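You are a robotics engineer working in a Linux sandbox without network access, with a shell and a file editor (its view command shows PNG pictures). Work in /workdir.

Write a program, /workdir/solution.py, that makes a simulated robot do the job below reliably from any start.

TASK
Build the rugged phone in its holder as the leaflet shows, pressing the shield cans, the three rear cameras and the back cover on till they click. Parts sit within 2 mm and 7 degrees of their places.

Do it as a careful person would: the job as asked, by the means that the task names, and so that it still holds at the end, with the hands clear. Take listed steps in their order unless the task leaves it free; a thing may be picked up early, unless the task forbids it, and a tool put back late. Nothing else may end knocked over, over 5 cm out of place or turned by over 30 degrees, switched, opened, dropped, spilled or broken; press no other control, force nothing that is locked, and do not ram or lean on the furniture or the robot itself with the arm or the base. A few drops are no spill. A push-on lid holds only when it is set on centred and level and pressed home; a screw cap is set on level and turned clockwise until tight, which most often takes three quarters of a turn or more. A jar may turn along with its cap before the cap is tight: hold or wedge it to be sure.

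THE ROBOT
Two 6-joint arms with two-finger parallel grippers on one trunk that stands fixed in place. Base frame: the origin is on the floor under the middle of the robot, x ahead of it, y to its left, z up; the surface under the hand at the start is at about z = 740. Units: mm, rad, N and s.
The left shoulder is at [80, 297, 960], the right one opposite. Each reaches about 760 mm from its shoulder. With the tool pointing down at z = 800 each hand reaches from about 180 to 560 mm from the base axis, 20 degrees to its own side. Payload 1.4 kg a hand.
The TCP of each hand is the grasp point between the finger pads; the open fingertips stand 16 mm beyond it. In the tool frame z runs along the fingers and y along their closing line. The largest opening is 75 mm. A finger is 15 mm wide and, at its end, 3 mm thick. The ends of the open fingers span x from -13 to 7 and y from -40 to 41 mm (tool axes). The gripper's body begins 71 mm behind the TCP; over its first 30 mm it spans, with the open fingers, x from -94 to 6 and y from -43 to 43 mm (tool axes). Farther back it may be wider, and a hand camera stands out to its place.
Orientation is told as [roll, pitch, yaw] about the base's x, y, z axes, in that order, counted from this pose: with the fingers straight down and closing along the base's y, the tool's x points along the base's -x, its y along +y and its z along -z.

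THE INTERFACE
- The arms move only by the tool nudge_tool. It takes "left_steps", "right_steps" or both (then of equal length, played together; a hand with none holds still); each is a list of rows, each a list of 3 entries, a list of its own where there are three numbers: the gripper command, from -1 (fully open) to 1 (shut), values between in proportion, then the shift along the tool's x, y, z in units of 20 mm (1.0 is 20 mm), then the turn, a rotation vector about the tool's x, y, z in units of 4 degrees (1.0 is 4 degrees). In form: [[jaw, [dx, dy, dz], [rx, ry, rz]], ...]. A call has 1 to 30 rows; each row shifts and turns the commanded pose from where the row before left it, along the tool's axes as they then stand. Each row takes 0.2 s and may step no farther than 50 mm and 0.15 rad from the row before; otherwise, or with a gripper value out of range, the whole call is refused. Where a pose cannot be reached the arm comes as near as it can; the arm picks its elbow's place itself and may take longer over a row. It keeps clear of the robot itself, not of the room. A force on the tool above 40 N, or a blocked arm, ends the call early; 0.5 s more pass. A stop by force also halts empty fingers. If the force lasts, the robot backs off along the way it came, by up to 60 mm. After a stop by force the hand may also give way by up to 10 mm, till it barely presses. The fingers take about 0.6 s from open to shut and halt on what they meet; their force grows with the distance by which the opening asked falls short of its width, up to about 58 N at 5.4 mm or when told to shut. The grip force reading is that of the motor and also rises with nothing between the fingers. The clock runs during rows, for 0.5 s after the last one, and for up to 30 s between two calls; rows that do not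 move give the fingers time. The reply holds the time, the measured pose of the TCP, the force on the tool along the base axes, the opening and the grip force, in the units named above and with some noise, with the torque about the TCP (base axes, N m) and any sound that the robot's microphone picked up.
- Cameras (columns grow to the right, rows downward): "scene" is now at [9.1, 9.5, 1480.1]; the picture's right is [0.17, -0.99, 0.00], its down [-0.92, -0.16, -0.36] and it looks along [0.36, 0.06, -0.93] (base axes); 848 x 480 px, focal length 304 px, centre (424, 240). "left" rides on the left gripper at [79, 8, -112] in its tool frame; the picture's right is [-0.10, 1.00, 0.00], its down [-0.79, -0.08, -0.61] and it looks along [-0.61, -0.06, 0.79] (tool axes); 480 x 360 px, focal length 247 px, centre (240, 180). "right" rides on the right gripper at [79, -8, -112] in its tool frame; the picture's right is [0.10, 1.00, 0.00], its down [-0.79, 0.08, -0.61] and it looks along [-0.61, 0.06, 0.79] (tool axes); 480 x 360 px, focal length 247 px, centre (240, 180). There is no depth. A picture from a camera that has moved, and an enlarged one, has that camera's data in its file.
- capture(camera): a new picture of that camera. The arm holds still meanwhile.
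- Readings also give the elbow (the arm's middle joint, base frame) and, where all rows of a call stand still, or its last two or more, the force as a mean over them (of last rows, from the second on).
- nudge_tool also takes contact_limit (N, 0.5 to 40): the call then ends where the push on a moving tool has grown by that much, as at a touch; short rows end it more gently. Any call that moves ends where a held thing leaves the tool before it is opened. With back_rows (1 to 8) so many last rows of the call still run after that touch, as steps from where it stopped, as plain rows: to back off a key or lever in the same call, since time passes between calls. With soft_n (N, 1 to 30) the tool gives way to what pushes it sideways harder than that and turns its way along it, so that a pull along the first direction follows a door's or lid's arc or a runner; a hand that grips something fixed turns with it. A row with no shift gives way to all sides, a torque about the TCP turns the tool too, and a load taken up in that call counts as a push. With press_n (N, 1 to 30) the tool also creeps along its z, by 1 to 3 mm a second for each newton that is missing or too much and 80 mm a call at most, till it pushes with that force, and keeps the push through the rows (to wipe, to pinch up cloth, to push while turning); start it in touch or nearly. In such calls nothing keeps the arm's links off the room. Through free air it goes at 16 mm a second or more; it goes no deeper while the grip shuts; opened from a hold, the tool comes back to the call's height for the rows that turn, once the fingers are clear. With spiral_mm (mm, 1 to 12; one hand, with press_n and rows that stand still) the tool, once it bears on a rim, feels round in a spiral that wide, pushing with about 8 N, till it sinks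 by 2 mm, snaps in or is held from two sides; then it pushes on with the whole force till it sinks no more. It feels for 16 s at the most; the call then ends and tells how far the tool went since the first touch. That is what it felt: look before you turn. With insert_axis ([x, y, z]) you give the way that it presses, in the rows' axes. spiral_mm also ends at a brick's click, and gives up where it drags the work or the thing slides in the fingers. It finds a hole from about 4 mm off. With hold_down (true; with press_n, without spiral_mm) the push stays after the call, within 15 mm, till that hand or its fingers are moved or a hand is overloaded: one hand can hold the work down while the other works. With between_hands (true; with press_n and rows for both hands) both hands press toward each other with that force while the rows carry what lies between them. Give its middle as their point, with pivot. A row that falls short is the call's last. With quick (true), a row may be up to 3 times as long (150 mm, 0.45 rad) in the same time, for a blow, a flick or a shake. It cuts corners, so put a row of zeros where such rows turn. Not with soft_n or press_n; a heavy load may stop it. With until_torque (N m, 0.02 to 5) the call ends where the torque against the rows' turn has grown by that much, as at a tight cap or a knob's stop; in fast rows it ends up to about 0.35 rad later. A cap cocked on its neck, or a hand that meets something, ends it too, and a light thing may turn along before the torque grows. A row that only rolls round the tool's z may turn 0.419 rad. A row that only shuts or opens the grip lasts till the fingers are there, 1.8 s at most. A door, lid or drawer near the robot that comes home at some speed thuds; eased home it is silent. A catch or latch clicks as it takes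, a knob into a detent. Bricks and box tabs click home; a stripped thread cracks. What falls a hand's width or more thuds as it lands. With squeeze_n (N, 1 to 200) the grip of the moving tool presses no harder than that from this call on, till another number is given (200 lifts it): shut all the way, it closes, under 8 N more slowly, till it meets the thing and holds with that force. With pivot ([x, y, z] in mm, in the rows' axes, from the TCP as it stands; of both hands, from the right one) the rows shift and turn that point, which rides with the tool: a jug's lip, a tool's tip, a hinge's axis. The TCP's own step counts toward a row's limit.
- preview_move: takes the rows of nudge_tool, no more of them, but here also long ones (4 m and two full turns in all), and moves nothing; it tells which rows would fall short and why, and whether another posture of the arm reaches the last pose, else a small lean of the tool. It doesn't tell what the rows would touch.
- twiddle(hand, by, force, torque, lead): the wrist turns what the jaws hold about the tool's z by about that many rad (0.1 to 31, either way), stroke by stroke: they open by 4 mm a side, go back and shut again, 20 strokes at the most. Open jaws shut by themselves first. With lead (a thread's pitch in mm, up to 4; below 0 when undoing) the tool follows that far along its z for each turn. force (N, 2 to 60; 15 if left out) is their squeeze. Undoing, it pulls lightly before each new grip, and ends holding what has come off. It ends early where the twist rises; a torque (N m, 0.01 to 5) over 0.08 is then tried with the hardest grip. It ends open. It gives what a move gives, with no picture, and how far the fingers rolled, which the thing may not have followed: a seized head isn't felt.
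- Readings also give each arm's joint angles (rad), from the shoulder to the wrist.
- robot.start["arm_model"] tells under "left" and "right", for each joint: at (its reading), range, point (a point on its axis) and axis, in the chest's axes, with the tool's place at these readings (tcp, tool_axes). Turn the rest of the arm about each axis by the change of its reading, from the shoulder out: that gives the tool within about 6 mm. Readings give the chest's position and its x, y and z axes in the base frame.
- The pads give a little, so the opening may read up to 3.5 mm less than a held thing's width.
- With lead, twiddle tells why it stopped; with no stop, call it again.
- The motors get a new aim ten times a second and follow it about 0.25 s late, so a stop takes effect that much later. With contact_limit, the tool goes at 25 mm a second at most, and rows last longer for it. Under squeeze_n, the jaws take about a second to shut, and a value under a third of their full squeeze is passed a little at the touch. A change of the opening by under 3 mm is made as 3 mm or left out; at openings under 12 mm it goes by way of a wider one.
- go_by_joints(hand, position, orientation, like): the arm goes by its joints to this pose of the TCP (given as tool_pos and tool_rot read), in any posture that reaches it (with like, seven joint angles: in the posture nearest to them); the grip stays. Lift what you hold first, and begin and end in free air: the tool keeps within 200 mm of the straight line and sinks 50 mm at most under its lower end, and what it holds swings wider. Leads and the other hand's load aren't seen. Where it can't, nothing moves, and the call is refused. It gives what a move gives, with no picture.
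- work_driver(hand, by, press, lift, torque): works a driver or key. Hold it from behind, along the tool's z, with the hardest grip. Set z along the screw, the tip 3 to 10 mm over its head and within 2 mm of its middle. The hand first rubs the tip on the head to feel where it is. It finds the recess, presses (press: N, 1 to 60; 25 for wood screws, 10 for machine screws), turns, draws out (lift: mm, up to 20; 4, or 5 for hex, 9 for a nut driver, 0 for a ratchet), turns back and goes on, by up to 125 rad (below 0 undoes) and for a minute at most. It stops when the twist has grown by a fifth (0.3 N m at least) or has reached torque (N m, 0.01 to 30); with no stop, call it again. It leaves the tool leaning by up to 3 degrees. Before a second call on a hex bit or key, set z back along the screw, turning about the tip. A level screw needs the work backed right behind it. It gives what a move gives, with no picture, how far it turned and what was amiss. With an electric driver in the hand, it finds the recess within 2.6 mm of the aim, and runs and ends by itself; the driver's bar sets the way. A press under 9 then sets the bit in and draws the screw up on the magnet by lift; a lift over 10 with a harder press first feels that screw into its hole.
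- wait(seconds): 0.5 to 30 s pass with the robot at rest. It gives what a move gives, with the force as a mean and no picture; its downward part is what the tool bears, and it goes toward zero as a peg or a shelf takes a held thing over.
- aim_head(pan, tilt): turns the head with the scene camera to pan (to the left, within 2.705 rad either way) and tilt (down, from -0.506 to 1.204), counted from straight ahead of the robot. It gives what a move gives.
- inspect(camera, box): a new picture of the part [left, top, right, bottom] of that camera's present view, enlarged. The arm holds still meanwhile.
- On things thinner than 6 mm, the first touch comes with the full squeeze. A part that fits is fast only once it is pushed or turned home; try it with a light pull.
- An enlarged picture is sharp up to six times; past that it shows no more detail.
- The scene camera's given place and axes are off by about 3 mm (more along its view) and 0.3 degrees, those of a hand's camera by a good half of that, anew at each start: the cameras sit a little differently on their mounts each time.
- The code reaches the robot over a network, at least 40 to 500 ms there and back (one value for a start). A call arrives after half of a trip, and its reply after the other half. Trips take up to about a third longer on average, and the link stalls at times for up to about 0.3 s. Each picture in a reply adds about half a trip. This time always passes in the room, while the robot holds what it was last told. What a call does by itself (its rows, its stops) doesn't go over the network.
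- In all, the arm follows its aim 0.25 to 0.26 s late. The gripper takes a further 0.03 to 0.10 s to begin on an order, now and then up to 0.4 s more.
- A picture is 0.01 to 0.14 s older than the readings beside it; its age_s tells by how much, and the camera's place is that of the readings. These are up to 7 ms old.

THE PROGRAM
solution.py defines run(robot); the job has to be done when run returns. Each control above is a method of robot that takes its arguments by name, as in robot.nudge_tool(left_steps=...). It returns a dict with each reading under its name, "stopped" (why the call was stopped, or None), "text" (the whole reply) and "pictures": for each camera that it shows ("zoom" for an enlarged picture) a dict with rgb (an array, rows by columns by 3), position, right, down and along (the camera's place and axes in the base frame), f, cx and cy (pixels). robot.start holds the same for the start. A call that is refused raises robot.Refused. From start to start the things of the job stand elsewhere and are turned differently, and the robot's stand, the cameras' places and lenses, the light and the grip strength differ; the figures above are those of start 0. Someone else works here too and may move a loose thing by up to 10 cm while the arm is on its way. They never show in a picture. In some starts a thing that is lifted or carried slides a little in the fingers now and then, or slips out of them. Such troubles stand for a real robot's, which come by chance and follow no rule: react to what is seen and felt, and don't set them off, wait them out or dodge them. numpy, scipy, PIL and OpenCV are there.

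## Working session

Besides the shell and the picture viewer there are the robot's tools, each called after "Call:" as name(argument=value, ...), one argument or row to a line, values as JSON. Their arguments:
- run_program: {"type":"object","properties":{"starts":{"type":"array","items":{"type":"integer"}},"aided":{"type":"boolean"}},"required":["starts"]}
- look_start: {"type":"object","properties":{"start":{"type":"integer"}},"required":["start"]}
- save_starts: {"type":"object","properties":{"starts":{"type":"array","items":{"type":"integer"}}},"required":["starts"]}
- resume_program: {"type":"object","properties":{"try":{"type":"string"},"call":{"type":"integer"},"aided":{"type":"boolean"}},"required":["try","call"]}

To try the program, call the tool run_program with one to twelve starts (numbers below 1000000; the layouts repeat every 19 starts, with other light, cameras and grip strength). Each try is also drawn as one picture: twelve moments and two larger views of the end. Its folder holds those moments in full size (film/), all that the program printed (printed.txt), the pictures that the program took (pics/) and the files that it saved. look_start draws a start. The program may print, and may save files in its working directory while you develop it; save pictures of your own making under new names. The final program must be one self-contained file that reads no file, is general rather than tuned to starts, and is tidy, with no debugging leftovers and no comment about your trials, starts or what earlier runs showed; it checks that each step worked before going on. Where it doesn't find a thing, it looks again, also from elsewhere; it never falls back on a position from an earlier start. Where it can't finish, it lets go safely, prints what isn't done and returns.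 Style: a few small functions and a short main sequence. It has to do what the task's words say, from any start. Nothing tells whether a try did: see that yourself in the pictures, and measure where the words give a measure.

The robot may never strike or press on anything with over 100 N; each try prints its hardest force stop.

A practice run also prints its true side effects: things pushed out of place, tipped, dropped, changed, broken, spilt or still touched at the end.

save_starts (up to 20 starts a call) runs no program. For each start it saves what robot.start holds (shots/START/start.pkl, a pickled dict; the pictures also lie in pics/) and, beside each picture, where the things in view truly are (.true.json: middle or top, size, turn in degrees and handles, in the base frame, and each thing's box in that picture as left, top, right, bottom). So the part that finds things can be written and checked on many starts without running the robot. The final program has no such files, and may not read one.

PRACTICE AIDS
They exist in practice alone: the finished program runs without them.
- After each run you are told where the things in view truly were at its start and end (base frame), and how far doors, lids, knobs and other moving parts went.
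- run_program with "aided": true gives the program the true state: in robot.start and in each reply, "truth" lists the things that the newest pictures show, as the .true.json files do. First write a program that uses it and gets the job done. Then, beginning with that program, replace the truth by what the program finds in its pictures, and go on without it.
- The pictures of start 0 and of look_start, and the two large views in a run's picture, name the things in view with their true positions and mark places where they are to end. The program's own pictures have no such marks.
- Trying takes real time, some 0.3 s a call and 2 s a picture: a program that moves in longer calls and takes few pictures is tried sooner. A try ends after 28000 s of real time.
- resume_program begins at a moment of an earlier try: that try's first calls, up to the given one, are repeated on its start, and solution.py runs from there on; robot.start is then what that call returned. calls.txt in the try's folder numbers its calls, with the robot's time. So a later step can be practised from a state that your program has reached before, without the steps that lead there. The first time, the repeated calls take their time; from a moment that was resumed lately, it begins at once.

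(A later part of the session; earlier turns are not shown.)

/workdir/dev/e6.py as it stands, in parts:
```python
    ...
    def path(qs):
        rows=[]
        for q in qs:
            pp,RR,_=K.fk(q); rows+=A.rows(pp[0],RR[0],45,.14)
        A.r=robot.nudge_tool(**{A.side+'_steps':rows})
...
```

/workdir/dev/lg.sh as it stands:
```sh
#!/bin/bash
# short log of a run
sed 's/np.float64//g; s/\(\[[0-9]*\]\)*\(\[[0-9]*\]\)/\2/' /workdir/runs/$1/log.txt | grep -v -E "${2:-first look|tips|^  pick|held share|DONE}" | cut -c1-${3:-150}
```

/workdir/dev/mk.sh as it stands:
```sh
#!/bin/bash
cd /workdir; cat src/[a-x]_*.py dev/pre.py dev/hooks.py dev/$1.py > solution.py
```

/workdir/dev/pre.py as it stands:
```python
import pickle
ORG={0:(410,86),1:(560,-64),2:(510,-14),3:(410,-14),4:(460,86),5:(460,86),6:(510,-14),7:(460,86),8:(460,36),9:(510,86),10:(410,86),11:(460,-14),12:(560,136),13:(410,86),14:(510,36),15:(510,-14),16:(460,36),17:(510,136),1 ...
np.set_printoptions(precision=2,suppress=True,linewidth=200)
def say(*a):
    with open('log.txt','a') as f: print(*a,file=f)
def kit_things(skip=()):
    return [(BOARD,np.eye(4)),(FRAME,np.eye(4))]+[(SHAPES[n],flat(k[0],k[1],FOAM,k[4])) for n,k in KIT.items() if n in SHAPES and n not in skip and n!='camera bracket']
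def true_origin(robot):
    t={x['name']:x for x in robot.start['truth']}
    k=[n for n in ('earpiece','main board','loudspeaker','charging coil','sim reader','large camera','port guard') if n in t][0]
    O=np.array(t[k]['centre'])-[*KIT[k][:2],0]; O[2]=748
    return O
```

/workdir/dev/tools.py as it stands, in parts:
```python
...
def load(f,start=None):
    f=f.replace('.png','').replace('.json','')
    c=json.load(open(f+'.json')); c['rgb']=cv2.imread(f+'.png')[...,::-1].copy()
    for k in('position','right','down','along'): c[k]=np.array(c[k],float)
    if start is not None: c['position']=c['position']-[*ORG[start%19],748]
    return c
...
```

```bash
cd /workdir; for s in 20 22; do echo "=== $s"; dev/lg.sh 034_start$s 'first look|tips|  pick|mount|^mat' 170 | tr -s ' ' | tail -n +8; done
```

```text
=== 20
[15] examined camera bracket [0.68 0.04 0.46 0.02] [-153.87 353.64 -1.5 ] -177.4 lean 24.5 evidence 0.76
main board left 0 35 cost 4.18 [22, 12] clock 97.9
[16] follow 0.78 [ 0.22 -0.06 -0.02] [0.1 0.1 0.1] | 0.78 [ 0.22 -0.06 -0.02] [0.1 0.1 0.1] 
[17] follow 0.74 [0.05 0.12 0. ] [ 0. -0. -0.] | 0.74 [0.05 0.12 0. ] [ 0. -0. -0.] 
[18] follow 0.77 [ 0.01 0.02 -0.03] [ 0. -0.1 -0.1] | 0.77 [ 0.01 0.02 -0.03] [ 0. -0.1 -0.1] 
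[19] follow 0.75 [-0.05 -0.08 0. ] [-0. -0. -0.] | 0.74 [-0.05 -0.08 0. ] [-0. -0. -0.] 
 gripped 34.0 of 35 in hand [ 0.2 -0.5 0.13] [-0.05 0.06 0.08]
[20] follow 0.74 [ 0.22 -0.05 -0.01] [0.1 0. 0.3] | 0.74 [ 0.52 -0.06 -0.14] [ 0. -0. 0.2] 
[21] follow 0.72 [ 0.21 -0.07 -0.01] [-0. 0.7 0.1] | 0.72 [ 0.35 -0.07 -0.07] [-0.1 0.6 0.1] 
 down 0 rim 7.9 seen [ 0.74 -0.13 1.3 ] [-0.2 0.5 -0.4] F [-1.2 -0.3 6.6] snapped False width 34.0
[22] follow 0.72 [-0.59 0.2 -0.77] [ 0.5 -0.5 -0.2] | 0.73 [-0.29 0.17 -0.91] [ 0.3 -0.5 -0.2] 
 left [0.15 0.07 0.53] [ 0.3 -0. -0.6]
DONE main board 138
headphone socket left 0 20 cost 1.04 [22, 12] ('via', array([ 0., 200., 0.]), (0.0)) clock 147.2
[23] follow 0.71 [ 0.08 -0.14 -0. ] [ 0. 0.1 -0.1] | 0.71 [ 0.08 -0.14 -0. ] [ 0. 0.1 -0. ] 
[24] follow 0.62 [-0. 0.07 -0. ] [0. 0. 0.1] | 0.62 [-0. 0.07 -0. ] [0. 0. 0.1] 
[25] follow 0.64 [ 0.11 -0.14 -0. ] [-0. 0. -0.1] | 0.63 [ 0.1 -0.14 -0. ] [-0. 0. -0.1] 
 gripped 10.9 of 12 in hand [-0.01 0.14 0.26] [ 0.04 -0.19 0.07]
[26] follow 0.51 [-0.07 0.03 -0.05] [-0. -0.2 -0. ] | 0.66 [ 0.84 0.04 -0.48] [-0. -4.4 0. ] SHIFTED
[27] follow 0.64 [-0. 0. -0.] [-0. 0. 0.] | 0.42 [-3.74 -0.25 4.05] [-0. -2. 0.] 
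 down 0 rim 0.0 seen [-1.44 0.11 -0.16] [-0.2 0.3 -0.2] F [ 3.1 -1.4 7.1] snapped False width 10.9
[28] follow 0.75 [-1. -0.22 -0.17] [0.3 0.1 0.2] | 0.73 [-0.87 -0.25 -0.31] [0.2 0.1 0.1] 
 left [-2.44 -0.11 -0.33] [0.1 0.3 0. ]
headphone socket left 270 30 cost 2.94 [22, 12] clock 198.1
[29] follow 0.66 [-0.38 -0.41 0. ] [ 0.1 -0. -0.1] | 0.66 [-0.38 -0.41 0. ] [ 0.1 -0. -0.1] 
[30] follow 0.38 [0.16 0.02 0. ] [-0. 0. -0.1] | 0.55 [ 0.16 -3.33 0.01] [-0.1 0. -0.2] SHIFTED
[31] follow 0.6 [ 0.38 0.88 -0. ] [-0.1 -0. -0.3] | 0.6 [ 0.38 0.88 -0. ] [-0.1 -0. -0.3] 
[32] follow 0.49 [-0.5 2.28 -0. ] [ 0.1 -0. 0.1] | 0.49 [-0.51 2.28 -0.01] [ 0.1 -0. 0.1] 
[33] follow 0.48 [ 0.05 0.03 -0. ] [ 0. -0. 0.] | 0.48 [ 0.05 0.03 -0. ] [ 0. -0. 0.] 
[34] follow 0.52 [-0.17 -0.16 -0. ] [ 0.1 -0. 0.1] | 0.52 [-0.17 -0.16 -0. ] [ 0.1 -0. 0.1] 
 gripped 13.9 of 15 in hand [ 0.13 -1.08 0.48] [ 0.07 0.13 -0.07]
[35] follow 0.33 [0.14 0. 0.08] [-0.1 0.4 0.1] | 0.4 [ 31.67 1.06 -10.19] [-0. 1.8 0. ] 
[36] follow 0.26 [ 0.16 -0.01 0.08] [-0. 0.4 0.1] | 0.37 [-10.53 -0.67 13.69] [-0.1 0.6 -0. ] 
 down 0 rim 4.2 seen [ 0.14 -0.6 0.55] [-0.7 -0.1 -0.4] F [-1.2 1.2 3.9] snapped False width 13.9
[37] follow 0.59 [ 0.06 0.44 -0.07] [-2.2 -0.3 0.7] | 0.66 [-0.02 1.31 -0.16] [1.4 0.2 0.2] 
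 left [ 0.2 -0.16 0.48] [-2.9 -0.4 0.3]
DONE headphone socket 260
earpiece left 270 40 cost 7.81 [22, 8] clock 284.0
[38] follow 0.91 [0.05 1.49 0. ] [-0.1 -0. 0.1] | 0.91 [0.05 1.49 0. ] [-0.1 -0. 0.1] 
[39] follow 0.9 [-0.05 -1.65 0.01] [-0.1 0. 0.2] | 0.9 [-0.06 -1.67 0.01] [-0.1 0. 0.2] 
[40] follow 0.9 [ 0.21 -0.08 0. ] [-0.1 0. 0.1] | 0.9 [ 0.21 -0.08 0. ] [-0.1 0. 0.1] 
 gripped 18.9 of 20 in hand [-0.52 0.23 0.43] [ 0.1 -0.35 -0.07]
[41] follow 0.59 [-0.1 -0.01 -0.01] [ 0. -2.4 0. ] | 0.75 [ 4.4 -0.01 -1.2 ] [ 0.1 -12.9 -0.1] SHIFTED
FAILED earpiece a pose is out of reach [('left', 18.9, True), ('right', 75.0, False)]
 let go at [-0.88 72.3 19.87] 18.9 75.0
right_gripper_force: 0.0
right_joint angles: [-0.414, -0.056, 0.0, 1.941, 1.264, 1.531, -0.468]
right_elbow: [65.1, -301.9, 1223.9]
left joints allow a turn about the tool's z of: [0.873, -0.175]
chest position: [0.0, -0.1, 959.9]
chest axes: [[1.0, 0.0, 0.0], [0.0, 1.0, 0.0], [0.0, 0.0, 1.0]]
[42] search earpiece [-0.88 72.3 0. ] 0.32 [-20.86 74.35 15.45] -90
[46] examined earpiece [0. 0.52 0. 0.52] [-27.26 69.94 10.64] -0.6 lean 9.5 evidence 0.26
[47] search earpiece [ 0 90 0] 0.323 [-21.34 74.72 15.45] -90
[51] examined earpiece [0.37 0.41 0.37 0.41] [-25.64 72.52 15.56] 3.5 lean 4.3 evidence -0.22
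[52] search earpiece [-150 90 0] 0.212 [-21.07 74.03 15.45] -90
[56] examined earpiece [0.44 0.19 0.44 0.19] [-18.11 72.54 12.91] 89.8 lean 19.6 evidence 0.13
[57] search earpiece [ 0 -90 0] 0.277 [-16.42 -59.45 17.9 ] -90
[61] examined earpiece [0.52 0.27 0.52 0.27] [-14.97 -55. 13.38] 89.7 lean 10.7 evidence -0.6
[62] search earpiece [ 0 260 0] 0.23 [-101.07 227.62 16.3 ] -90
[66] examined earpiece [0.23 0.19 0.23 0.19] [-97.68 221.77 12.53] 88.3 lean 7.5 evidence -0.45
[67] search earpiece [-150 -90 0] 0.35 [-39.09 -36.28 15.45] -90
[71] examined earpiece [0.71 0.14 0.71 0.14] [-39.22 -37.41 15.64] 89.9 lean 25.1 evidence -0.42
[72] search earpiece [-150 260 0] 0.277 [-217.69 303.08 0. ] -180
[76] examined earpiece [0. 0. 0. 0.] [-194.36 301.22 -45.49] 0.0 lean 20.0 evidence 0.0
[77] search earpiece [ 0 -260 0] 0.187 [ -61.54 -315.38 0. ] -90
[81] examined earpiece [0.22 0.16 0.22 0.16] [ -53.45 -314.89 8.05] 89.8 lean 7.2 evidence -0.55
[82] search earpiece [-150 -260 0] 0.224 [-140.33 -179.74 12.25] -66
[86] examined earpiece [0. 0. 0. 0.] [-134.06 -177.91 -5.8 ] 24.0 lean 0.0 evidence 0.0
GAVE UP the earpiece is not to be found
=== 22
main board left 0 5 cost 0.2 [22, 12] clock 84.9
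[15] follow 0.74 [-0.1 -0.05 0. ] [ 0. -0. 0.] | 0.75 [-0.1 -0.05 0. ] [ 0. -0. 0.] 
[16] follow 0.73 [0.05 0.06 0.01] [-0.1 -0.1 0. ] | 0.73 [0.05 0.06 0.01] [-0.1 -0.1 0. ] 
 gripped 34.0 of 35 in hand [0.13 1.11 0.01] [ 0.2 -0.06 -0.01]
[17] follow 0.71 [ 0.15 -0.02 0.15] [-0. -0.2 0.1] | 0.71 [ 0.07 -0.02 0.25] [-0. -0.2 0.1] 
[18] follow 0.69 [ 0.09 -0.03 0.22] [-0.1 -0.1 0. ] | 0.68 [-0.05 -0.01 0.41] [-0. 0. 0.] 
 down 0 rim 7.9 seen [0.04 0.32 1.06] [-0.1 0.4 0. ] F [ 1.9 -2. 6.2] snapped False width 34.0
[19] follow 0.68 [-0.37 -0.05 -0.29] [ 0.3 -0.1 0.1] | 0.7 [-0.24 -0.07 -0.49] [ 0.2 -0.3 0. ] 
 left [-0.33 0.27 0.77] [0.1 0.3 0.1]
DONE main board 121
headphone socket left 270 5 cost 0.2 [22, 12] clock 123.0
[20] follow 0.83 [-0.08 -0.44 -0. ] [ 0. -0. -0.2] | 0.83 [-0.08 -0.44 -0. ] [ 0. -0. -0.2] 
[21] follow 0.8 [-0.03 -0.14 -0. ] [0. 0. 0.2] | 0.8 [-0.03 -0.14 -0. ] [0. 0. 0.2] 
 gripped 13.9 of 15 in hand [ 0.91 -0.54 -0.33] [0.13 0.17 0.16]
[22] follow 0.73 [-0. -0.07 -0. ] [ 0.1 -0.2 0.1] | 0.73 [ 0.05 -0.07 -0.07] [ 0.1 -0.3 0.1] 
[23] follow 0.67 [-0.02 -0.07 -0. ] [ 0.1 -0.2 -0.1] | 0.66 [-0.33 -0.09 0.35] [-0. 0.2 -0.1] 
 down 0 rim 4.5 seen [-0.39 -0.01 -0.62] [-0.3 -0. -0. ] F [-2.1 2.5 4.9] snapped False width 13.9
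[24] follow 0.85 [0.2 0.16 0. ] [-1.7 0.5 -0.4] | 0.84 [0.21 0.39 0.42] [-1.9 0.6 -0.5] 
 left [-0.19 0.15 -0.62] [-2. 0.4 -0.4]
DONE headphone socket 157
earpiece left 270 5 cost 0.45 [22, 8] clock 159.4
[25] follow 0.97 [-0.2 -0.11 0. ] [-0.1 0. -0.1] | 0.97 [-0.2 -0.11 0. ] [-0.1 0. -0.1] 
[26] follow 0.89 [-0.07 -0.07 0. ] [-0.1 0. 0.6] | 0.9 [-0.07 -0.06 0. ] [-0.1 0. 0.6] 
 gripped 19.0 of 20 in hand [-0.93 -0.67 0.46] [ 0.14 -0.06 0.25]
[27] follow 0.89 [ 0.02 -0.05 -0.01] [ 0.1 -0.7 -0.1] | 0.88 [ 0.45 -0.04 -0.57] [ 0.1 -1.3 -0.1] 
[28] follow 0.66 [-0.02 -0.05 0.01] [ 0.1 -0.6 -0.1] | 0.66 [-0.38 -0.05 0.49] [ 0.1 -0.6 -0.1] 
 down 0 rim 4.4 seen [0.03 0.26 0.25] [-0.1 0.1 0.3] F [ 1.6 -1.2 5.7] snapped False width 19.0
[29] follow 0.53 [-0.04 0.05 0.01] [-1.7 -0.1 -0.2] | 0.56 [-0.11 0.29 0.4 ] [-1.8 -0.1 -0.2] 
 left [-0.02 0.31 0.26] [-1.8 -0.1 0.1]
DONE earpiece 192
selfie camera left 270 5 cost 0.2 [22, 12] clock 194.0
[30] follow 0.77 [-0.13 -0.26 -0. ] [0. 0. 0.1] | 0.77 [-0.13 -0.26 -0. ] [0. 0. 0.1] 
[31] follow 0.73 [ 0.01 0.13 -0. ] [ 0. -0. 0.1] | 0.74 [ 0.01 0.13 -0. ] [ 0. -0. 0.1] 
[32] follow 0.81 [-0.09 -0.27 -0. ] [ 0. -0. -0.2] | 0.81 [-0.09 -0.27 -0. ] [ 0. -0. -0.2] 
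 gripped 10.9 of 12 in hand [ 0.45 -0.24 0.35] [ 0.12 0.05 -0.33]
[33] follow 0.33 [ 0.08 -0. 0.01] [ 0. -0. -0.1] | 0.32 [ 0.58 -0.01 0.65] [-0. 0.1 0.1] 
[34] follow 0.02 [-0.02 -0.01 -0. ] [0. 0. 0.] | 0.0 [-18.61 -0.95 13.36] [0. 0.7 0. ] 
 down 0 rim 4.3 seen [ 0.42 -0.17 0.78] [-0.3 0.1 0.3] F [ 0.6 -1.3 6.7] snapped False width 10.9
[35] follow 0.18 [ 0.42 -0.11 0.01] [0.1 0.6 0.1] | 0.29 [-1.79 1.85 -0.52] [-0.2 0.1 -0. ] 
FAILED selfie camera the selfie camera is not where it was [('left', 24.1, False), ('right', 75.1, False)]
[36] search selfie camera [26.42 73.83 0. ] 0.43 [17.92 56.55 22.08] -84
[40] examined selfie camera [0.54 0.5 0.54 0.5 ] [19.25 55.02 18.57] 90.2 lean 4.1 evidence -0.08
[41] search selfie camera [ 0 90 0] 0.438 [18.95 55.03 19.57] -90
[45] examined selfie camera [0.48 0.5 0.49 0.49] [14.74 52.21 27.65] 2.2 lean 4.6 evidence -0.2
[46] search selfie camera [ 0 -90 0] 0.354 [18.14 50.98 19.59] -90
[50] examined selfie camera [0.42 0.42 0.42 0.42] [18.31 50.74 17.94] 0.0 lean 9.7 evidence -0.1
[51] search selfie camera [-150 90 0] 0.269 [-39.27 63.08 19.9 ] -84
[55] examined selfie camera [0.55 0.57 0.57 0.57] [-37.07 53.08 38.33] 7.7 lean 34.9 evidence -0.26
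[56] search selfie camera [ 0 260 0] 0.217 [-99.09 320.79 16.25] -90
[60] examined selfie camera [0.25 0.25 0.26 0.25] [-97.43 322.61 10.19] 0.4 lean 17.0 evidence -0.22
[61] search selfie camera [-150 -90 0] 0.226 [ -95.13 -192.29 9.25] -78
[65] examined selfie camera [0.54 0.54 0.54 0.56] [ -93.38 -191.61 6.14] 4.3 lean 17.9 evidence -0.38
[66] search selfie camera [-150 260 0] 0.316 [-101.18 320.22 13.55] -90
[70] examined selfie camera [0.16 0.16 0.15 0.15] [-100.72 322.83 12.72] -1.3 lean 11.5 evidence -0.28
[71] search selfie camera [ 0 -260 0] 0.173 [ -8.46 -310. 0. ] -162
[75] examined selfie camera [0. 0. 0. 0.] [ -0.51 -312.81 -14.63] 18.0 lean 20.0 evidence 0.0
[76] search selfie camera [-150 -260 0] 0.19 [-139.4 -260.52 9.3 ] -6
[80] examined selfie camera [0. 0. 0. 0.] [-130.81 -254.46 -8.89] -6.0 lean 0.0 evidence 0.0
GAVE UP the selfie camera is not to be found
```

```bash
cd /workdir && for s in 31 38; do echo "=== $s"; dev/lg.sh 034_start$s 'first look|tips|  pick|mount|^mat|gripped|follow.*\] $|^right_|^chest|^left joints|risen|DONE' 150 | tr -s ' ' | sed 's/ F \[[^]]*\]//; s/snapped //; s/ clock.*//; s/ width.*//; s/press \(left\|right\) \([0-9]*\) \[[^]]*\]/p\2/' | awk '{printf "%s%s", ($0 ~ /^ / ? " |" : "\n"), $0}'; echo; done
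```

```text
=== 31

[2]mat scene [562.39 130.76 748.09] 0.08 0.8
[3] search back cover [-124.4 0. 0. ] 0.507 [-135.94 -21.54 0. ] -180
[7] examined back cover [0.96 0.23 0.68 0.18] [-134.57 -21.87 -1.05] -179.2 lean 0.3 evidence 0.76
[8] level 0.89 [-135.07 -21.62 -0.03] -179.0
[9] search camera bracket [-132. 160. 0.] 0.18 [-20.46 313.85 0. ] -150
[13] examined camera bracket [0.53 0.02 0.32 0.02] [-19.08 315.07 0.45] -149.6 lean 0.1 evidence 0.59
[14] level 0.5 [-18.88 315.08 0.03] -149.5
main board left 0 10 cost 0.23 [22, 12] | down 0 rim 7.9 seen [ 1.32 -2.04 8.5 ] [-0.7 -0.1 -0.2] False | down 1 rim 7.9 seen [ 2.16 -0.24 8.53] [-1. -0.2 0.1] False | down 2 rim 7.9 seen [0.55 0.35 1.19] [-0.3 -0.2 0.1] False | left [-0.09 0.35 0.81] [0.1 0.3 0.1]
headphone socket left 0 25 cost 1.83 [22, 12] ('via', array([ 0., 200., 0.]), (0.0))
[24] follow 0.36 [0.17 0.04 0.06] [ 0.1 0.4 -0.1] | 0.65 [ 1.73 0.02 -0.15] [ 0. -4.7 -0.1] SHIFTED | down 0 rim 0.0 seen [ 0.19 0.93 -0.33] [-0.2 -0.1 0. ] False | left [-0.84 1.09 -0.54] [-0.1 -1.9 0.3]
headphone socket left 90 5 cost 0.2 [22, 12] | down 0 rim 4.6 seen [ 0.23 0.67 -0.56] [ 0. 0. -0.] False | left [ 0.21 0.46 -0.58] [1.1 0.2 0. ]
earpiece left 270 20 cost 1.29 [22, 8]
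[34] follow 0.36 [-0.15 -0.03 -0.04] [-0.1 -0. 0.2] | 0.56 [ 2.28 0. -2.23] [-0.1 -0.9 0.2] SHIFTED | down 0 rim 4.5 seen [-1.62 -0.12 0.19] [-0.3 0.2 -0.1] False | down 1 rim 4.5 seen [-0.68 -0.8 0.3 ] [-0.5 -0. 0. ] False | left [-0.76 -0.08 0.16] [-1.8 0.1 0.4]
selfie camera left 0 20 cost 4.34 [22, 3.5]
[40] follow 0.44 [-0.06 0.01 -0.03] [ 0. 0.5 -0.1] | 0.64 [ 0.64 -0. -0.47] [ 0. 2.2 -0.1] SHIFTED | down 0 rim 4.3 seen [ 0.81 0.21 -0.21] [-0.2 -0. 0. ] False | left [ 0.59 -0.26 -0.25] [0.2 0. 0.3]
long shield can left 0 10 cost 0.23 [22, 12] | down 0 rim 2.6 seen [ 1.19 -0.86 -0.09] [-0.4 -1.7 0. ] False | left [ 1.08 -0.19 -0.11] [-0.8 -2.2 -0.6] | p8 True None
short shield can left 0 15 cost 0.68 [22, 12] | down 0 rim 2.6 seen [ 0.57 -0.27 1.11] [-0.2 0. -0.3] False | left [ 0.52 -0.29 1.11] [ 0.5 -1.7 -0.5]
large camera left 0 5 cost 0.2 [22, 12] | down 0 rim 2.6 seen [-0.68 -0.04 -0.19] [-0.1 0.3 -0.4] False | left [ 0. 0.39 -0.08] [ 1. 0.2 -0.1] | p8 True None
medium camera left 0 15 cost 0.51 [22, 12] | down 0 rim 2.6 seen [0.47 0.21 0.4 ] [-0.2 0.7 -0.1] False | left [0.14 0.16 0.39] [ 0.2 -0.8 0.6] | p8 False None | p12 False None | p16 False None | p20 True None
small camera left 0 15 cost 1.21 [22, 5] | down 0 rim 2.5 seen [ 1.48 -0.04 0.19] [-0.4 -0.7 -0. ] False | down 1 rim 2.5 seen [1.24 0.03 0.54] [-0.2 -0.4 -0.1] False | left [1.22 0.06 0.56] [ 0.6 -2.6 1.3] | p8 True None
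camera bracket left 180 10 cost 0.23 [22, 12] ('via', array([-160., 240., 0.]), (105.00000000000001)) | down 0 rim 0.0 seen [-0.19 -0.87 0.21] [-0. -0. 0.1] False | left [-0.36 -0.58 0.35] [0.5 0.1 0.1]
camera bracket left 0 10 cost 0.74 [22, 12] | down 0 rim 9.5 seen [ 0.37 -1.98 4.84] [-0.1 0.1 -0. ] False | down 1 rim 9.5 seen [-4.29 4.45 8.43] [0.7 2.3 0.4] False
[81] follow 0.46 [-0.14 0.1 0.03] [-0.3 -0.3 -0.3] | 0.61 [0.39 0.07 0.71] [-0.2 1.6 -0.2] SHIFTED | down 2 rim 9.5 seen [-3.28 4.32 5.39] [0.2 0.2 0.2] False
[82] follow 0.45 [0.07 0. 0.03] [ 0.1 0.1 -0.2] | 0.65 [ 6.31 0.36 -5.81] [ 0.1 -1.6 -0.1] SHIFTED | down 3 rim 9.5 seen [ 6.71 0.29 -5.53] [-0. -1.7 -0. ] False | down 4 rim 9.5 seen [0.34 0.25 2.65] [-0.4 -0.6 -0.2] False | down 5 rim 9.5 seen [0.09 0.39 2.54] [-0.1 -0.1 0.3] False
[85] follow 0.39 [-0.07 -0.07 0.03] [ 0.2 -2.7 0.1] | 0.66 [ 9.39 0.59 -7.48] [ 0.1 -2.4 0.1] SHIFTED | down 6 rim 9.5 seen [11.85 0.1 -8.7 ] [ 0.1 -2.3 0.4] False | down 7 rim 9.5 seen [ 0.16 -0.06 -4.29] [-0. -0.5 -0.1] False | left [-0.21 0.25 -4.33] [0.1 0.6 2.2]
loudspeaker right 0 40 cost 5.74 [22, 12] | down 0 rim 2.5 seen [ 0.04 -0.13 -0.22] [-0. 0. 0.3] False | left [ 0.37 0.15 -0.03] [ 0.2 0. -0.9]
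vibration motor right 15 40 cost 5.74 [22, 12] | down 0 rim 1.5 seen [0.2 0.09 0.41] [ 0.1 -0.6 0.4] False | left [-0.2 0.14 0.28] [-0.1 -0.6 0.3]
sim reader right 0 5 cost 0.2 [22, 12] ('via', array([ -60., -220., 0.]), (-45.000000000000014)) | down 0 rim 0.0 seen [ 0.42 -0.64 -0.33] [ 0.3 -0.6 0. ] False | left [ 0.48 -0.85 -0.25] [-1.2 -1.4 -0.5]
sim reader left 0 25 cost 1.83 [22, 12] | down 0 rim 2.5 seen [-0.28 0. 0.5 ] [-0.1 0.2 -0.1] False | left [-1.14 -0. 0.33] [ 0.1 -1.2 0.3]
charge port board left 270 30 cost 2.88 [22, 12] | down 0 rim 8.0 seen [-0.06 -0.13 0.09] [-0.1 0.5 0. ] False | left [ 0.58 -0.06 0.08] [ 0.9 -0.1 0.6]
port guard left 270 35 cost 5.33 [22, 12] | down 0 rim 6.6 seen [ 2.64 -0.67 4.29] [-0.5 -0.6 0.2] False | down 1 rim 6.6 seen [2.9 0.61 4.14] [-0.6 -0.3 0.4] False | down 2 rim 6.6 seen [3.49 0.37 4.28] [-0.4 -0.5 0.2] False | down 3 rim 6.6 seen [2.85 0.18 4.28] [-0.6 -0.2 0.1] False | down 4 rim 6.6 seen [2.7 0.3 4.22] [-0.6 -0.2 0.2] False | down 5 rim 6.6 seen [ 3.75 -0.14 4.2 ] [-0.7 -0.4 0.3] False | down 6 rim 6.6 seen [3.7 0.21 4.2 ] [-0.4 -0.2 0.4] False | down 7 rim 6.6 seen [0.9 0.02 0.24] [-0.1 -0. -0.1] False | left [0.63 0.08 0.36] [ 0.3 0.2 -0.8]
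far antenna strip right 0 10 cost 0.23 [22, 12] ('via', array([ -60., -180., 0.]), (-45.000000000000014)) | down 0 rim 0.0 seen [ 1.29 1.18 -0.59] [ 0.4 0.9 -0.1] False | left [ 1.39 1.19 -0.55] [ 0.3 -0.8 0.1]
far antenna strip left 0 20 cost 1.74 [22, 5]
FAILED far antenna strip the hand camera finds no bearings [('left', 18.9, True), ('right', 32.1, False)] | let go at [33.54 14.69 13.37] 18.9 
[137] search far antenna strip [33.54 14.69 0. ] 0.304 [35.86 13.26 11.55] -6
[141] examined far antenna strip [0.78 0.1 0.78 0.1 ] [32.85 14.27 15.49] 0.1 lean 1.4 evidence 0.43
[142] level 0.82 [32.74 14.27 15.45] 0.1
near antenna strip right 0 5 cost 0.2 [22, 12] ('via', array([-140., -220., 0.]), (0.0)) | down 0 rim 0.0 seen [-0.28 -0.86 -0.44] [0.1 1.3 0.1] False | left [-0.38 -0.82 -0.43] [ 0.2 -0.3 -0. ]
near antenna strip left 270 15 cost 0.51 [22, 12] | down 0 rim 2.5 seen [ 0.3 -0.93 -0.82] [-0.7 -0.3 0.1] False | left [ 0.05 -0.75 -0.86] [-0.8 -0.8 0.8]
FAILED battery no grip suits the battery [('left', 17.0, False), ('right', 32.1, False)]
[154] search battery [ 13. -170. 0.] 0.604 [ 13.04 -169.52 7.85] 0
[158] examined battery [0.85 0.27 0.59 0.4 ] [ 12.8 -169.89 7.91] -0.0 lean 0.3 evidence 0.65
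[159] level 0.85 [ 12.84 -169.88 7.86] -0.0
AGAIN battery [ 12.84 -159.88 -7.54] [ 0. -0.3 -0. ]
FAILED battery no grip suits the battery [('left', 17.0, False), ('right', 75.1, False)]
[160] search battery [ 12.84 -169.88 0. ] 0.611 [ 13.34 -170.01 7.85] 0
[164] examined battery [0.84 0.26 0.59 0.39] [ 12.68 -169.93 7.98] -0.0 lean 0.2 evidence 0.65
[165] level 0.85 [ 12.79 -169.92 7.88] -0.0
AGAIN battery [ 12.79 -159.92 -7.52] [-0. -0.3 -0. ]
FAILED battery no grip suits the battery [('left', 17.0, False), ('right', 75.1, False)]
[166] search battery [ 12.79 -169.92 0. ] 0.61 [ 13.27 -170.06 7.85] 0
[170] examined battery [0.85 0.28 0.58 0.4 ] [ 12.73 -169.9 7.96] -0.1 lean 0.2 evidence 0.65
[171] level 0.85 [ 12.82 -169.89 7.87] -0.0
AGAIN battery [ 12.82 -159.89 -7.53] [-0. -0.3 -0. ]
FAILED battery no grip suits the battery [('left', 17.0, False), ('right', 75.1, False)]
[172] search battery [ 12.82 -169.89 0. ] 0.604 [ 13.3 -170.03 7.85] 0
[176] examined battery [0.85 0.35 0.58 0.39] [ 12.79 -169.9 7.93] -0.0 lean 0.2 evidence 0.65
[177] level 0.85 [ 12.85 -169.89 7.87] 0.0
AGAIN battery [ 12.85 -159.89 -7.53] [-0. -0.3 0. ]
FAILED battery no grip suits the battery [('left', 17.0, False), ('right', 75.1, False)]
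[178] search battery [ 12.85 -169.89 0. ] 0.601 [ 13.34 -170.03 7.85] 0
[182] examined battery [0.85 0.28 0.59 0.4 ] [ 12.71 -169.89 7.98] -0.1 lean 0.2 evidence 0.65
[183] level 0.85 [ 12.81 -169.88 7.88] -0.0
AGAIN battery [ 12.81 -159.88 -7.52] [-0. -0.3 -0. ]
FAILED battery no grip suits the battery [('left', 17.0, False), ('right', 75.1, False)]
[184] search battery [ 12.81 -169.88 0. ] 0.615 [ 13.28 -170.03 7.85] 0
[188] examined battery [0.85 0.27 0.59 0.39] [ 12.75 -169.91 7.98] -0.0 lean 0.2 evidence 0.65
[189] level 0.85 [ 12.86 -169.9 7.87] -0.0
AGAIN battery [ 12.86 -159.9 -7.53] [-0. -0.3 -0. ]
GAVE UP the battery does not go in
=== 38

[2]mat scene [402.06 83.96 750.62] 0.48 0.75
[3] search back cover [-124.4 0. 0. ] 0.378 [-195.94 44.62 0. ] -6
[7] examined back cover [1. 0. 1. 0.19] [-196.32 43.93 1.31] -6.5 lean 1.1 evidence 0.52
[8] level 1.0 [-195.5 43.53 0. ] -5.8
[9] search camera bracket [-132. 160. 0.] 0.211 [-196.62 196.92 0. ] 66
[13] examined camera bracket [0.66 0.08 0.38 0.06] [-193.8 197.08 0.11] 70.3 lean 0.4 evidence 0.76
[14] level 0.65 [-193.72 197.18 0. ] 70.2
main board left 0 5 cost 0.2 [22, 12]
FAILED main board the fingers missed the main board [('left', 0.0, True), ('right', 75.0, False)] | let go at [ 3.03 123.41 8.33] 0.0 : 75.0
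[22] search main board [ 3.03 123.41 0. ] 0.354 [ 3.09 160.08 7.85] 0
[26] examined main board [0.81 0.12 0.17 0.11] [ 2.94 159.99 7.83] -0.0 lean 0.1 evidence 0.26
[27] level 0.81 [ 2.93 160. 7.84] -0.0
AGAIN main board [ 2.93 112.5 -9.66] [-0. -0.1 -0. ]
main board left 0 5 cost 0.2 [22, 12]
FAILED main board the main board is not where it was [('left', 57.0, False), ('right', 75.0, False)]
[30] search main board [ 2.88 159.96 0. ] 0.336 [ 3.05 156.73 7.85] 0
[34] examined main board [0.82 0.11 0.16 0.11] [ 3.04 156.69 7.66] -0.0 lean 0.2 evidence 0.24
[35] level 0.81 [ 2.97 156.71 7.76] -0.0
AGAIN main board [ 2.97 109.21 -9.74] [-0. -0.1 -0. ]
main board left 0 5 cost 0.2 [22, 12]
[37] follow 0.27 [-0.59 0.53 0. ] [-0.2 -0.1 -0.6] | 0.73 [-0.56 4.44 0.01] [-0.1 -0. -0.5] SHIFTED | down 0 rim 7.9 seen [2.48 1.36 8.47] [-0.7 -0.1 -0.1] False | down 1 rim 7.9 seen [2.81 2.48 8.48] [-0.5 -0.2 -0. ] False | down 2 rim 7.9 seen [2.62 1.13 8.55] [-0.8 -0.1 0.2] False | down 3 rim 7.9 seen [2.55 1.35 8.36] [-0.5 -0.2 -0. ] False | down 4 rim 7.9 seen [0.53 0.35 0.34] [-0.4 -0.1 0. ] False | left [0.09 0.29 0.29] [-0.2 0. -0. ]
headphone socket left 270 5 cost 0.74 [22, 12] | down 0 rim 3.8 seen [-0.29 -0.19 -0.54] [ 0.4 0. -0.1] False | left [-0.17 -0.1 -0.54] [0.1 0.9 0. ]
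earpiece left 270 5 cost 0.45 [22, 8] | down 0 rim 3.8 seen [ 0.26 -0.06 0.12] [-0. -0.1 0. ] False | left [0.34 0.2 0.1 ] [-1. -0. 0.]
selfie camera left 270 5 cost 0.45 [22, 8] | down 0 rim 3.8 seen [0.15 0.22 0.27] [-0.7 0. -0. ] False | left [-0.01 0.06 0.29] [-0.4 0.4 0.2]
long shield can left 0 5 cost 0.2 [22, 12] | down 0 rim 2.5 seen [ 0.32 -0.37 1.22] [-0.3 -0. -0.2] False | left [ 0.13 -0.05 1.23] [ 2.3 -1. -0.3] | p8 False None | p12 True None
short shield can left 0 5 cost 0.2 [22, 12] | down 0 rim 2.5 seen [ 0.12 -0.06 1.1 ] [-0.2 -0.2 -0. ] False | left [0.01 0.11 1.12] [ 1.7 -1.8 -0.1] | p8 True None
large camera left 0 5 cost 0.2 [22, 12] | down 0 rim 2.5 seen [ 0.84 -0.11 0.5 ] [-0.4 -0.4 0. ] False | left [0.76 0.14 0.51] [ 0.6 -0.3 0.4] | p8 True None
medium camera left 0 0 cost 0.43 [22, 12] | down 0 rim 2.5 seen [-0.47 -0.36 0.13] [-0. 0.3 -0.1] False | left [-0.31 -0.07 0.22] [ 0.6 -0.5 0.5] | p8 False None | p12 True None
small camera left 0 0 cost 0.43 [22, 12] | down 0 rim 2.5 seen [ 0.41 -0.14 -0.45] [-0.3 0.4 -0.2] False | left [ 0.73 -0.51 -0.38] [-0.2 0.4 0.6] | p8 False None | p12 False None | p16 True None
camera bracket left 0 0 cost 2.98 [22, 12]
FAILED camera bracket the fingers missed the camera bracket [('left', 0.0, True), ('right', 75.0, False)] | let go at [-216.79 208.82 3.92] 0.0 th: 75.0
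[95] search camera bracket [-150 260 0] 0.131 [-138.67 163.69 7.85] 0
[99] examined camera bracket [0.22 0. 0.18 0. ] [-132.36 159.68 -3.32] 178.0 lean 8.4 evidence 0.22
[100] search camera bracket [-150 90 0] 0.136 [-176.15 190. 0. ] -114
[104] examined camera bracket [0. 0. 0. 0.] [-129.94 194.29 -70.48] 66.0 lean 9.0 evidence 0.0
[105] search camera bracket [ 0 260 0] 0.051 [-159.45 162.7 7.85] 0
[106] search camera bracket [ 0 90 0] 0.194 [-8.25 51.03 19.29] 0
[110] examined camera bracket [0.78 0.35 0.78 0.4 ] [ 0.51 49.08 11.67] -0.6 lean 3.1 evidence 0.39
loudspeaker right 0 5 cost 0.9 [22, 5] | down 0 rim 2.5 seen [-0.83 1.68 2.3 ] [ 0.2 -0. 0.2] False | down 1 rim 2.5 seen [ 0.38 -0.28 -0.16] [ 0.4 -0. -0. ] False | left [ 0.29 0.3 -0.13] [-0.3 -0.2 -0.1]
vibration motor right 0 5 cost 0.2 [22, 12] | down 0 rim 1.5 seen [0.52 0.1 0.43] [ 0.5 -0.4 0.1] False | left [ 0.29 -0.3 0.42] [ 0.3 -1. 0.1]
sim reader left 270 35 cost 5.4 [22, 3.5]
[123] follow 0.45 [-0.01 -0.19 -0. ] [-0. 0. 2.3] | 0.78 [ 4.08 -0.03 -0. ] [-0. 0. 1.2] SHIFTED | down 0 rim 2.5 seen [-0.1 0.74 0.35] [-0.1 0.1 -0.1] False | left [-0.38 0.77 0.33] [ 0.1 0.1 -0.1]
charge port board left 270 15 cost 0.51 [22, 12] | down 0 rim 8.0 seen [ 1.47 -0.87 8.15] [ 0.1 -0.1 0.1] False
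[133] follow 0.42 [0.77 0. 0.17] [ 0. 1.7 -0.2] | 0.63 [-0.95 -0.01 2.17] [ 0.4 1.4 -0.4] SHIFTED | down 1 rim 8.0 seen [0.38 1.66 1.48] [ 0.7 -0.1 0.2] False | down 2 rim 8.0 seen [ 1.21 -2.53 10.11] [-0.3 -0.5 0.3] False | down 3 rim 8.0 seen [ 1.15 -1.03 9.92] [-0.4 -0.4 0.2] False | down 4 rim 8.0 seen [ 1.41 -0.42 9.9 ] [-0.1 -0.5 0. ] False | down 5 rim 8.0 seen [ 1.41 -0.98 9.9 ] [-0.2 -0.4 0.2] False | down 6 rim 8.0 seen [ 1.92 -0.79 9.89] [-0.7 -0.5 0.3] False | down 7 rim 8.0 seen [0.26 0.69 1.4 ] [-0.4 -0.2 0.1] False | left [0.44 0.85 1.34] [ 0.9 -0.1 0. ]
port guard right 0 5 cost 0.2 [22, 12] | down 0 rim 6.6 seen [ 0.19 -0.32 1.09] [ 0.4 0.2 -0.2] False | left [-0.18 0.21 1.03] [ 0.6 -0.2 -0.5]
far antenna strip right 0 25 cost 3.38 [22, 12] | down 0 rim 2.5 seen [ 0.43 0.32 -0.21] [ 0.1 -0.4 -0. ] False | left [ 0.51 -0.13 -0.21] [ 0.3 -1.6 -0.1]
near antenna strip left 270 35 cost 4.18 [22, 12]
[153] follow 0.09 [0.01 0.01 0.01] [-0. -0.1 -0.1] | 0.63 [-2.74 -0.19 3.33] [-0.2 0.8 0.2] SHIFTED | down 0 rim 2.5 seen [ 1.45 -0.44 3.85] [-0.8 0.1 0.1] False | down 1 rim 2.5 seen [1.12 0.7 3.77] [-0.8 0.2 0.2] False | down 2 rim 2.5 seen [ 1.19 -1.31 3.98] [-1. 0.3 0. ] False | down 3 rim 2.5 seen [ 0.97 -0.07 3.72] [-0.3 0.4 0. ] False | down 4 rim 2.5 seen [ 3.66 -2.01 4.3 ] [-0.2 -0.3 0.1] False | down 5 rim 2.5 seen [ 1.22 -0.39 3.82] [-0.8 0.4 0.2] False | down 6 rim 2.5 seen [ 3.4 -1.63 4.07] [ 0.5 -0.2 0.1] False | down 7 rim 2.5 seen [ 1.22 -0.98 3.74] [-0.9 0.2 0.2] False
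FAILED near antenna strip the near antenna strip is not where it was [('left', 16.9, False), ('right', 32.0, False)]
[163] search near antenna strip [-31.38 -34.98 0. ] 0.259 [35.98 13.55 11.55] -6
[167] examined near antenna strip [0. 0. 0. 0.] [ 49.58 7.59 -15.38] -6.0 lean 20.0 evidence 0.0
[168] search near antenna strip [ 0 -90 0] 0.306 [35.6 14.3 11.55] -180
[172] examined near antenna strip [0. 0.1 0. 0.1] [34.52 14.13 11.4 ] 90.1 lean 11.2 evidence -0.71
[173] search near antenna strip [ 0 90 0] 0.23 [35.21 12.53 11.55] -180
[177] examined near antenna strip [0.75 0.11 0.75 0.11] [26.31 17.4 25.61] 5.1 lean 8.8 evidence -0.37
[178] search near antenna strip [-150 -90 0] 0.201 [-177.13 -39.55 14.51] -90
[182] examined near antenna strip [0.07 0.01 0.07 0.01] [-176.61 -44.83 -0.92] 88.1 lean 9.9 evidence -0.16
[183] search near antenna strip [-150 90 0] 0.245 [-146.92 95.38 0. ] -6
[187] examined near antenna strip [0. 0.08 0. 0.08] [-147.72 95.38 0.41] 83.7 lean 0.3 evidence -0.85
[188] search near antenna strip [ 0 -260 0] 0.138 [ 8.57 -138.44 12.15] -90
[192] examined near antenna strip [0. 0. 0. 0.] [ 20.41 -142.8 -18.47] -0.0 lean 20.0 evidence 0.0
[193] search near antenna strip [-150 -260 0] 0.083 [-216.15 -244.62 0. ] -174
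[194] search near antenna strip [ 0 260 0] 0.1 [-108.49 176.19 7.85] -90
[195] search near antenna strip [-150 260 0] 0.149 [-145.38 108.46 0. ] -180
[199] examined near antenna strip [1. 0.07 1. 0.07] [-145.25 108.45 0.08] 3.2 lean 15.6 evidence -0.08
GAVE UP the near antenna strip is not to be found
```

```bash
cd /workdir && sed 's/np.float64//g' runs/034_start38/log.txt | awk '/^main board/{n++} n==1' | grep -v -E '^(right_|chest|left joints)' | cut -c1-170 | head -50; sed 's/np.float64//g' runs/034_start38/log.txt | awk '/^camera bracket/{n++} n==1' | cut -c1-170 | head -14
```

```text
main board left 0 5 cost 0.2 [22, 12]  clock 63.8
[15]    follow 0.8 [-0.05 -0.14  0.  ] [ 0.1 -0.  -0. ] | 0.8 [-0.05 -0.14  0.01] [ 0.1 -0.  -0. ] 
  pick 0 0 share 0.8 off [ 14.05 -54.88  20.38] [-0.27 -0.32 -0.11] dz 21.41
  pick 0 1 share 0.8 off [ 12.55 -52.84   9.11] [-0.78 -0.2  -0.22] dz 10.06
  pick 0 2 share 0.8 off [ 16.31 -51.88   9.07] [-0.59 -1.52 -0.11] dz 10.35
  pick 0 3 share 0.8 off [ 15.41 -51.31   9.16] [-0.7  -1.51 -0.11] dz 10.36
  pick 0 4 share 0.8 off [ 16.08 -49.8   10.5 ] [-0.7  -1.69  0.01] dz 11.76
[16]    follow 0.79 [-0.02 -0.06 -0.  ] [ 0.1 -0.   0. ] | 0.79 [-0.02 -0.06 -0.  ] [ 0.1 -0.   0. ] 
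  pick 1 0 share 0.83 off [ 14.66 -49.74   9.47] [-0.87 -1.62  0.05] dz 10.56
  pick 1 1 share 0.83 off [ 15.97 -48.96  10.16] [-1.02 -1.84 -0.3 ] dz 11.36
  pick 1 2 share 0.83 off [ 15.08 -48.13  10.13] [-0.89 -1.85 -0.07] dz 11.26
  pick 1 3 share 0.83 off [ 16.02 -47.41  10.15] [-0.83 -2.02 -0.07] dz 11.36
  pick 1 4 share 0.83 off [ 16.92 -47.97  10.87] [-1.05 -2.13  0.1 ] dz 12.16
[17]    follow 0.82 [0.  0.1 0. ] [0.1 0.  0. ] | 0.82 [0.  0.1 0. ] [0.1 0.  0. ] 
  pick 2 0 share 0.83 off [ 15.63 -46.6    9.54] [-0.95 -1.88 -0.08] dz 10.66
  pick 2 1 share 0.83 off [ 16.85 -46.17   9.64] [-0.83 -2.29  0.09] dz 10.86
  pick 2 2 share 0.83 off [ 17.47 -45.16  10.78] [-0.84 -2.4   0.04] dz 12.06
  pick 2 3 share 0.83 off [ 17.76 -45.19  10.46] [-0.95 -2.45  0.09] dz 11.76
  pick 2 4 share 0.83 off [ 17.17 -45.27  11.13] [-1.26 -2.67 -0.09] dz 12.38
[18]    follow 0.81 [0.08 0.02 0.01] [ 0.1  0.  -0. ] | 0.81 [0.08 0.02 0.01] [ 0.1  0.  -0. ] 
  pick 3 0 share 0.84 off [ 17.67 -44.27  12.47] [-1.09 -2.7   0.15] dz 13.67
  pick 3 1 share 0.84 off [ 16.96 -43.64  12.33] [-0.98 -2.71  0.1 ] dz 13.47
  pick 3 2 share 0.84 off [ 16.39 -43.21  12.17] [-0.85 -2.48  0.15] dz 13.27
  pick 3 3 share 0.84 off [ 17.17 -42.86  12.51] [-1.09 -2.7   0.09] dz 13.67
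  pick 3 4 share 0.84 off [ 15.37 -42.27  10.76] [-1.09 -2.48  0.09] dz 11.78
[19]    follow 0.81 [-0.04 -0.02  0.  ] [ 0. -0.  0.] | 0.81 [-0.04 -0.02  0.  ] [ 0. -0.  0.] 
  pick 4 0 share 0.85 off [ 16.98 -42.3   12.13] [-1.15 -2.72  0.19] dz 13.28
  pick 4 1 share 0.85 off [ 15.43 -41.31  10.77] [-1.17 -2.61  0.01] dz 11.79
  pick 4 2 share 0.85 off [ 16.63 -41.43  11.16] [-0.89 -2.85  0.02] dz 12.28
  pick 4 3 share 0.85 off [ 15.94 -40.99  10.82] [-1.08 -2.61  0.3 ] dz 11.88
  pick 4 4 share 0.85 off [ 15.2  -40.68   9.77] [-1.06 -2.44 -0.1 ] dz 10.78
[20]    follow 0.81 [-0.11 -0.01 -0.  ] [-0.1  0.   0.1] | 0.81 [-0.11 -0.01 -0.  ] [-0.1  0.   0.1] 
  pick 5 0 share 0.84 off [ 16.02 -40.17  11.18] [-1.08 -2.64  0.18] dz 12.3
  pick 5 1 share 0.84 off [ 15.44 -39.32  10.63] [-0.84 -2.88  0.3 ] dz 11.7
  pick 5 2 share 0.84 off [ 15.47 -39.26  10.52] [-1.02 -2.64  0.18] dz 11.6
  pick 5 3 share 0.84 off [ 15.32 -38.29   9.93] [-1.12 -2.64  0.29] dz 11.01
  pick 5 4 share 0.84 off [ 15.56 -39.09   8.11] [-1.1  -2.64 -0.1 ] dz 9.21
[21]    follow 0.8 [ 0.13 -0.04 -0.  ] [-0.  -0.1 -0.1] | 0.8 [ 0.13 -0.04 -0.  ] [-0.  -0.1 -0.1] 
  pick 6 0 share 0.81 off [ 14.77 -37.32   9.51] [-0.91 -2.58  0.12] dz 10.59
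  pick 6 1 share 0.81 off [ 13.85 -37.88   9.3 ] [-1.14 -2.57  0.11] dz 10.3
  pick 6 2 share 0.81 off [ 12.82 -36.76   8.08] [-1.01 -2.46  0.23] dz 9.0
  pick 6 3 share 0.81 off [ 13.89 -36.85   7.78] [-1.02 -2.46  0.11] dz 8.8
  pick 6 4 share 0.81 off [ 11.9  -35.95   9.17] [-1.   -2.41  0.23] dz 10.0
  gripped 0.0 of 35 in hand [-12.5   36.44  -8.63] [ 1.02  2.41 -0.08]
FAILED main board the fingers missed the main board [('left', 0.0, True), ('right', 75.0, False)]
  let go at [  3.03 123.41   8.33] 0.0 : 75.0
[22]  search main board [  3.03 123.41   0.  ] 0.354 [  3.09 160.08   7.85] 0
[23][24][25][26]   examined main board [0.81 0.12 0.17 0.11] [  2.94 159.99   7.83] -0.0 lean 0.1 evidence 0.26
[27]   level 0.81 [  2.93 160.     7.84] -0.0
AGAIN main board [  2.93 112.5   -9.66] [-0.  -0.1 -0. ]
camera bracket left 0 0 cost 2.98 [22, 12]  clock 733.3
[88]    follow 0.49 [-0.08  0.27  0.01] [-0.1 -0.  -0.2] | 0.49 [-0.08  0.27  0.01] [-0.1 -0.  -0.2] 
  pick 0 0 share 0.75 off [-2.79 -0.48 43.79] [ 1.25 -0.71 -1.7 ] dz 43.78
  pick 0 1 share 0.75 off [-10.07   3.51  59.18] [ 1.89 -0.39 -2.51] dz 59.15
  pick 0 2 share 0.75 off [-15.41   9.77  79.43] [ 3.39  0.02 -2.52] dz 79.38
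  pick 0 3 share 0.75 off [-20.84  13.74 109.81] [ 5.01  0.51 -3.07] dz 109.74
  pick 0 4 share 0.75 off [-38.56  16.46 210.94] [ 9.65  1.49 -6.4 ] dz 210.82
[89]    follow 0.58 [-0.09 -0.02  0.  ] [-0.   0.1  0.1] | 0.58 [-0.09 -0.02  0.  ] [-0.   0.1  0.1] 
  pick 1 0 share 0.66 off [-38.01  16.1  212.  ] [ 9.45  1.11 -6.21] dz 211.96
  pick 1 1 share 0.66 off [-38.25  14.73 212.95] [ 9.19  1.02 -6.25] dz 212.92
  pick 1 2 share 0.66 off [-38.16  14.79 212.92] [ 9.2   1.01 -6.25] dz 212.89
  pick 1 3 share 0.66 off [-38.47  13.42 213.4 ] [ 9.15  0.91 -6.25] dz 213.37
  pick 1 4 share 0.66 off [-38.47  13.42 213.4 ] [ 9.15  0.91 -6.25] dz 213.37
[90]    follow 0.59 [-0.01 -0.02  0.  ] [-0.   0.1  0. ] | 0.59 [-0.01 -0.02  0.  ] [-0.   0.1  0. ] 
```

```bash
cd /workdir && awk '$2>50 && $2<76' runs/034_start38/calls.txt | tr '\n' ';'; echo; awk '$2>728 && $2<750' runs/034_start38/calls.txt | tr '\n' ';'; python3 - <<'EOF'
import pickle,collections,re
o=pickle.load(open('/workdir/runs/030_start3/prev.pkl','rb')) if __import__('os').path.exists('/workdir/runs/030_start3/prev.pkl') else pickle.load(open(__import__('glob').glob('/workdir/runs/030*/prev.pkl')[0],'rb'))
c=collections.Counter(re.sub(r'[-\d.]+','#',t[3]) for t in o)
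for k,v in c.most_common(12): print(v,k)
EOF
cat dev/t27.py | head -40
```

```text
31 54.2 s nudge_tool;32 54.3 s capture;33 54.5 s inspect;34 57.6 s go_by_joints;35 61.4 s nudge_tool;36 61.5 s capture;37 61.7 s inspect;38 62.6 s go_by_joints;39 63.8 s nudge_tool;40 63.8 s capture;41 64.0 s inspect;42 70.1 s nudge_tool;43 70.2 s capture;44 70.4 s inspect;45 74.3 s nudge_tool;
415 728.9 s nudge_tool;416 732.5 s nudge_tool;417 733.3 s go_by_joints;418 735.0 s nudge_tool;419 735.8 s go_by_joints;420 739.2 s nudge_tool;421 739.3 s capture;422 739.5 s inspect;423 741.1 s nudge_tool;424 742.9 s nudge_tool;425 744.8 s nudge_tool;426 746.0 s nudge_tool;427 746.8 s nudge_tool;428 746.8 s capture;429 747.0 s inspect;430 748.1 s nudge_tool;431 748.9 s nudge_tool;432 749.7 s nudge_tool;172 every row is in reach
69 left hand would fall short: row # (row #: the arm would meet the robot's body; short by # mm and # rad; no clear posture reaches the last pose from here; it does with the tool turned by [#, #, #] rad about the base axes)
18 left hand would fall short: row # (row #: the arm would meet the robot's body; short by # mm and # rad; no clear posture reaches the last pose from here)
1 left hand would fall short: row # (row #: the arm would meet the robot's body; short by # mm and # rad; another posture of the arm reaches the last pose)
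exec(open('/workdir/dev/lib.py').read())
import re
out=pickle.load(open(glob.glob('runs/030*/prev.pkl')[0],'rb'))
body=np.array([(x,y,z) for x in (-10,90) for y in (-45,45) for z in (87,120)]+[(-10,y,60) for y in(-60,60)])
def plate(p): return np.hypot(np.maximum(p[...,0]-163,0),np.maximum(p[...,2]-856,0))
rows=[]
for H,cam,q,t in out:
    rows.append(('every' in t,plate(cam),np.hypot(cam[0]-80,cam[1]-297) if cam[2]<1010 else 200,plate(carry(H,body)).min(),np.hypot(H[0,3]-80,H[1,3]-297),q[2],H[2,3]))
R=np.array(rows); ok=R[:,0]>0
for a,b,c,d in [(15,60,15,115),(20,60,20,120),(20,70,20,120),(15,60,25,125),(18,62,10,128),(12,60,20,128)]:
    pr=(R[:,1]>a)&(R[:,2]>b)&(R[:,3]>c)&(R[:,4]>d); print(a,b,c,d,'missed',(pr&~ok).sum(),'lost',(~pr&ok).sum())
print(R[pr&~ok]); print(R[~pr&ok])
```

```bash
cd /workdir && cat > dev/e18.py <<'EOF'
def run(robot):
    say(robot.start['text']); say(robot.start['stopped'], list(robot.start))
EOF
dev/mk.sh e18
```

```text
(no output)
```

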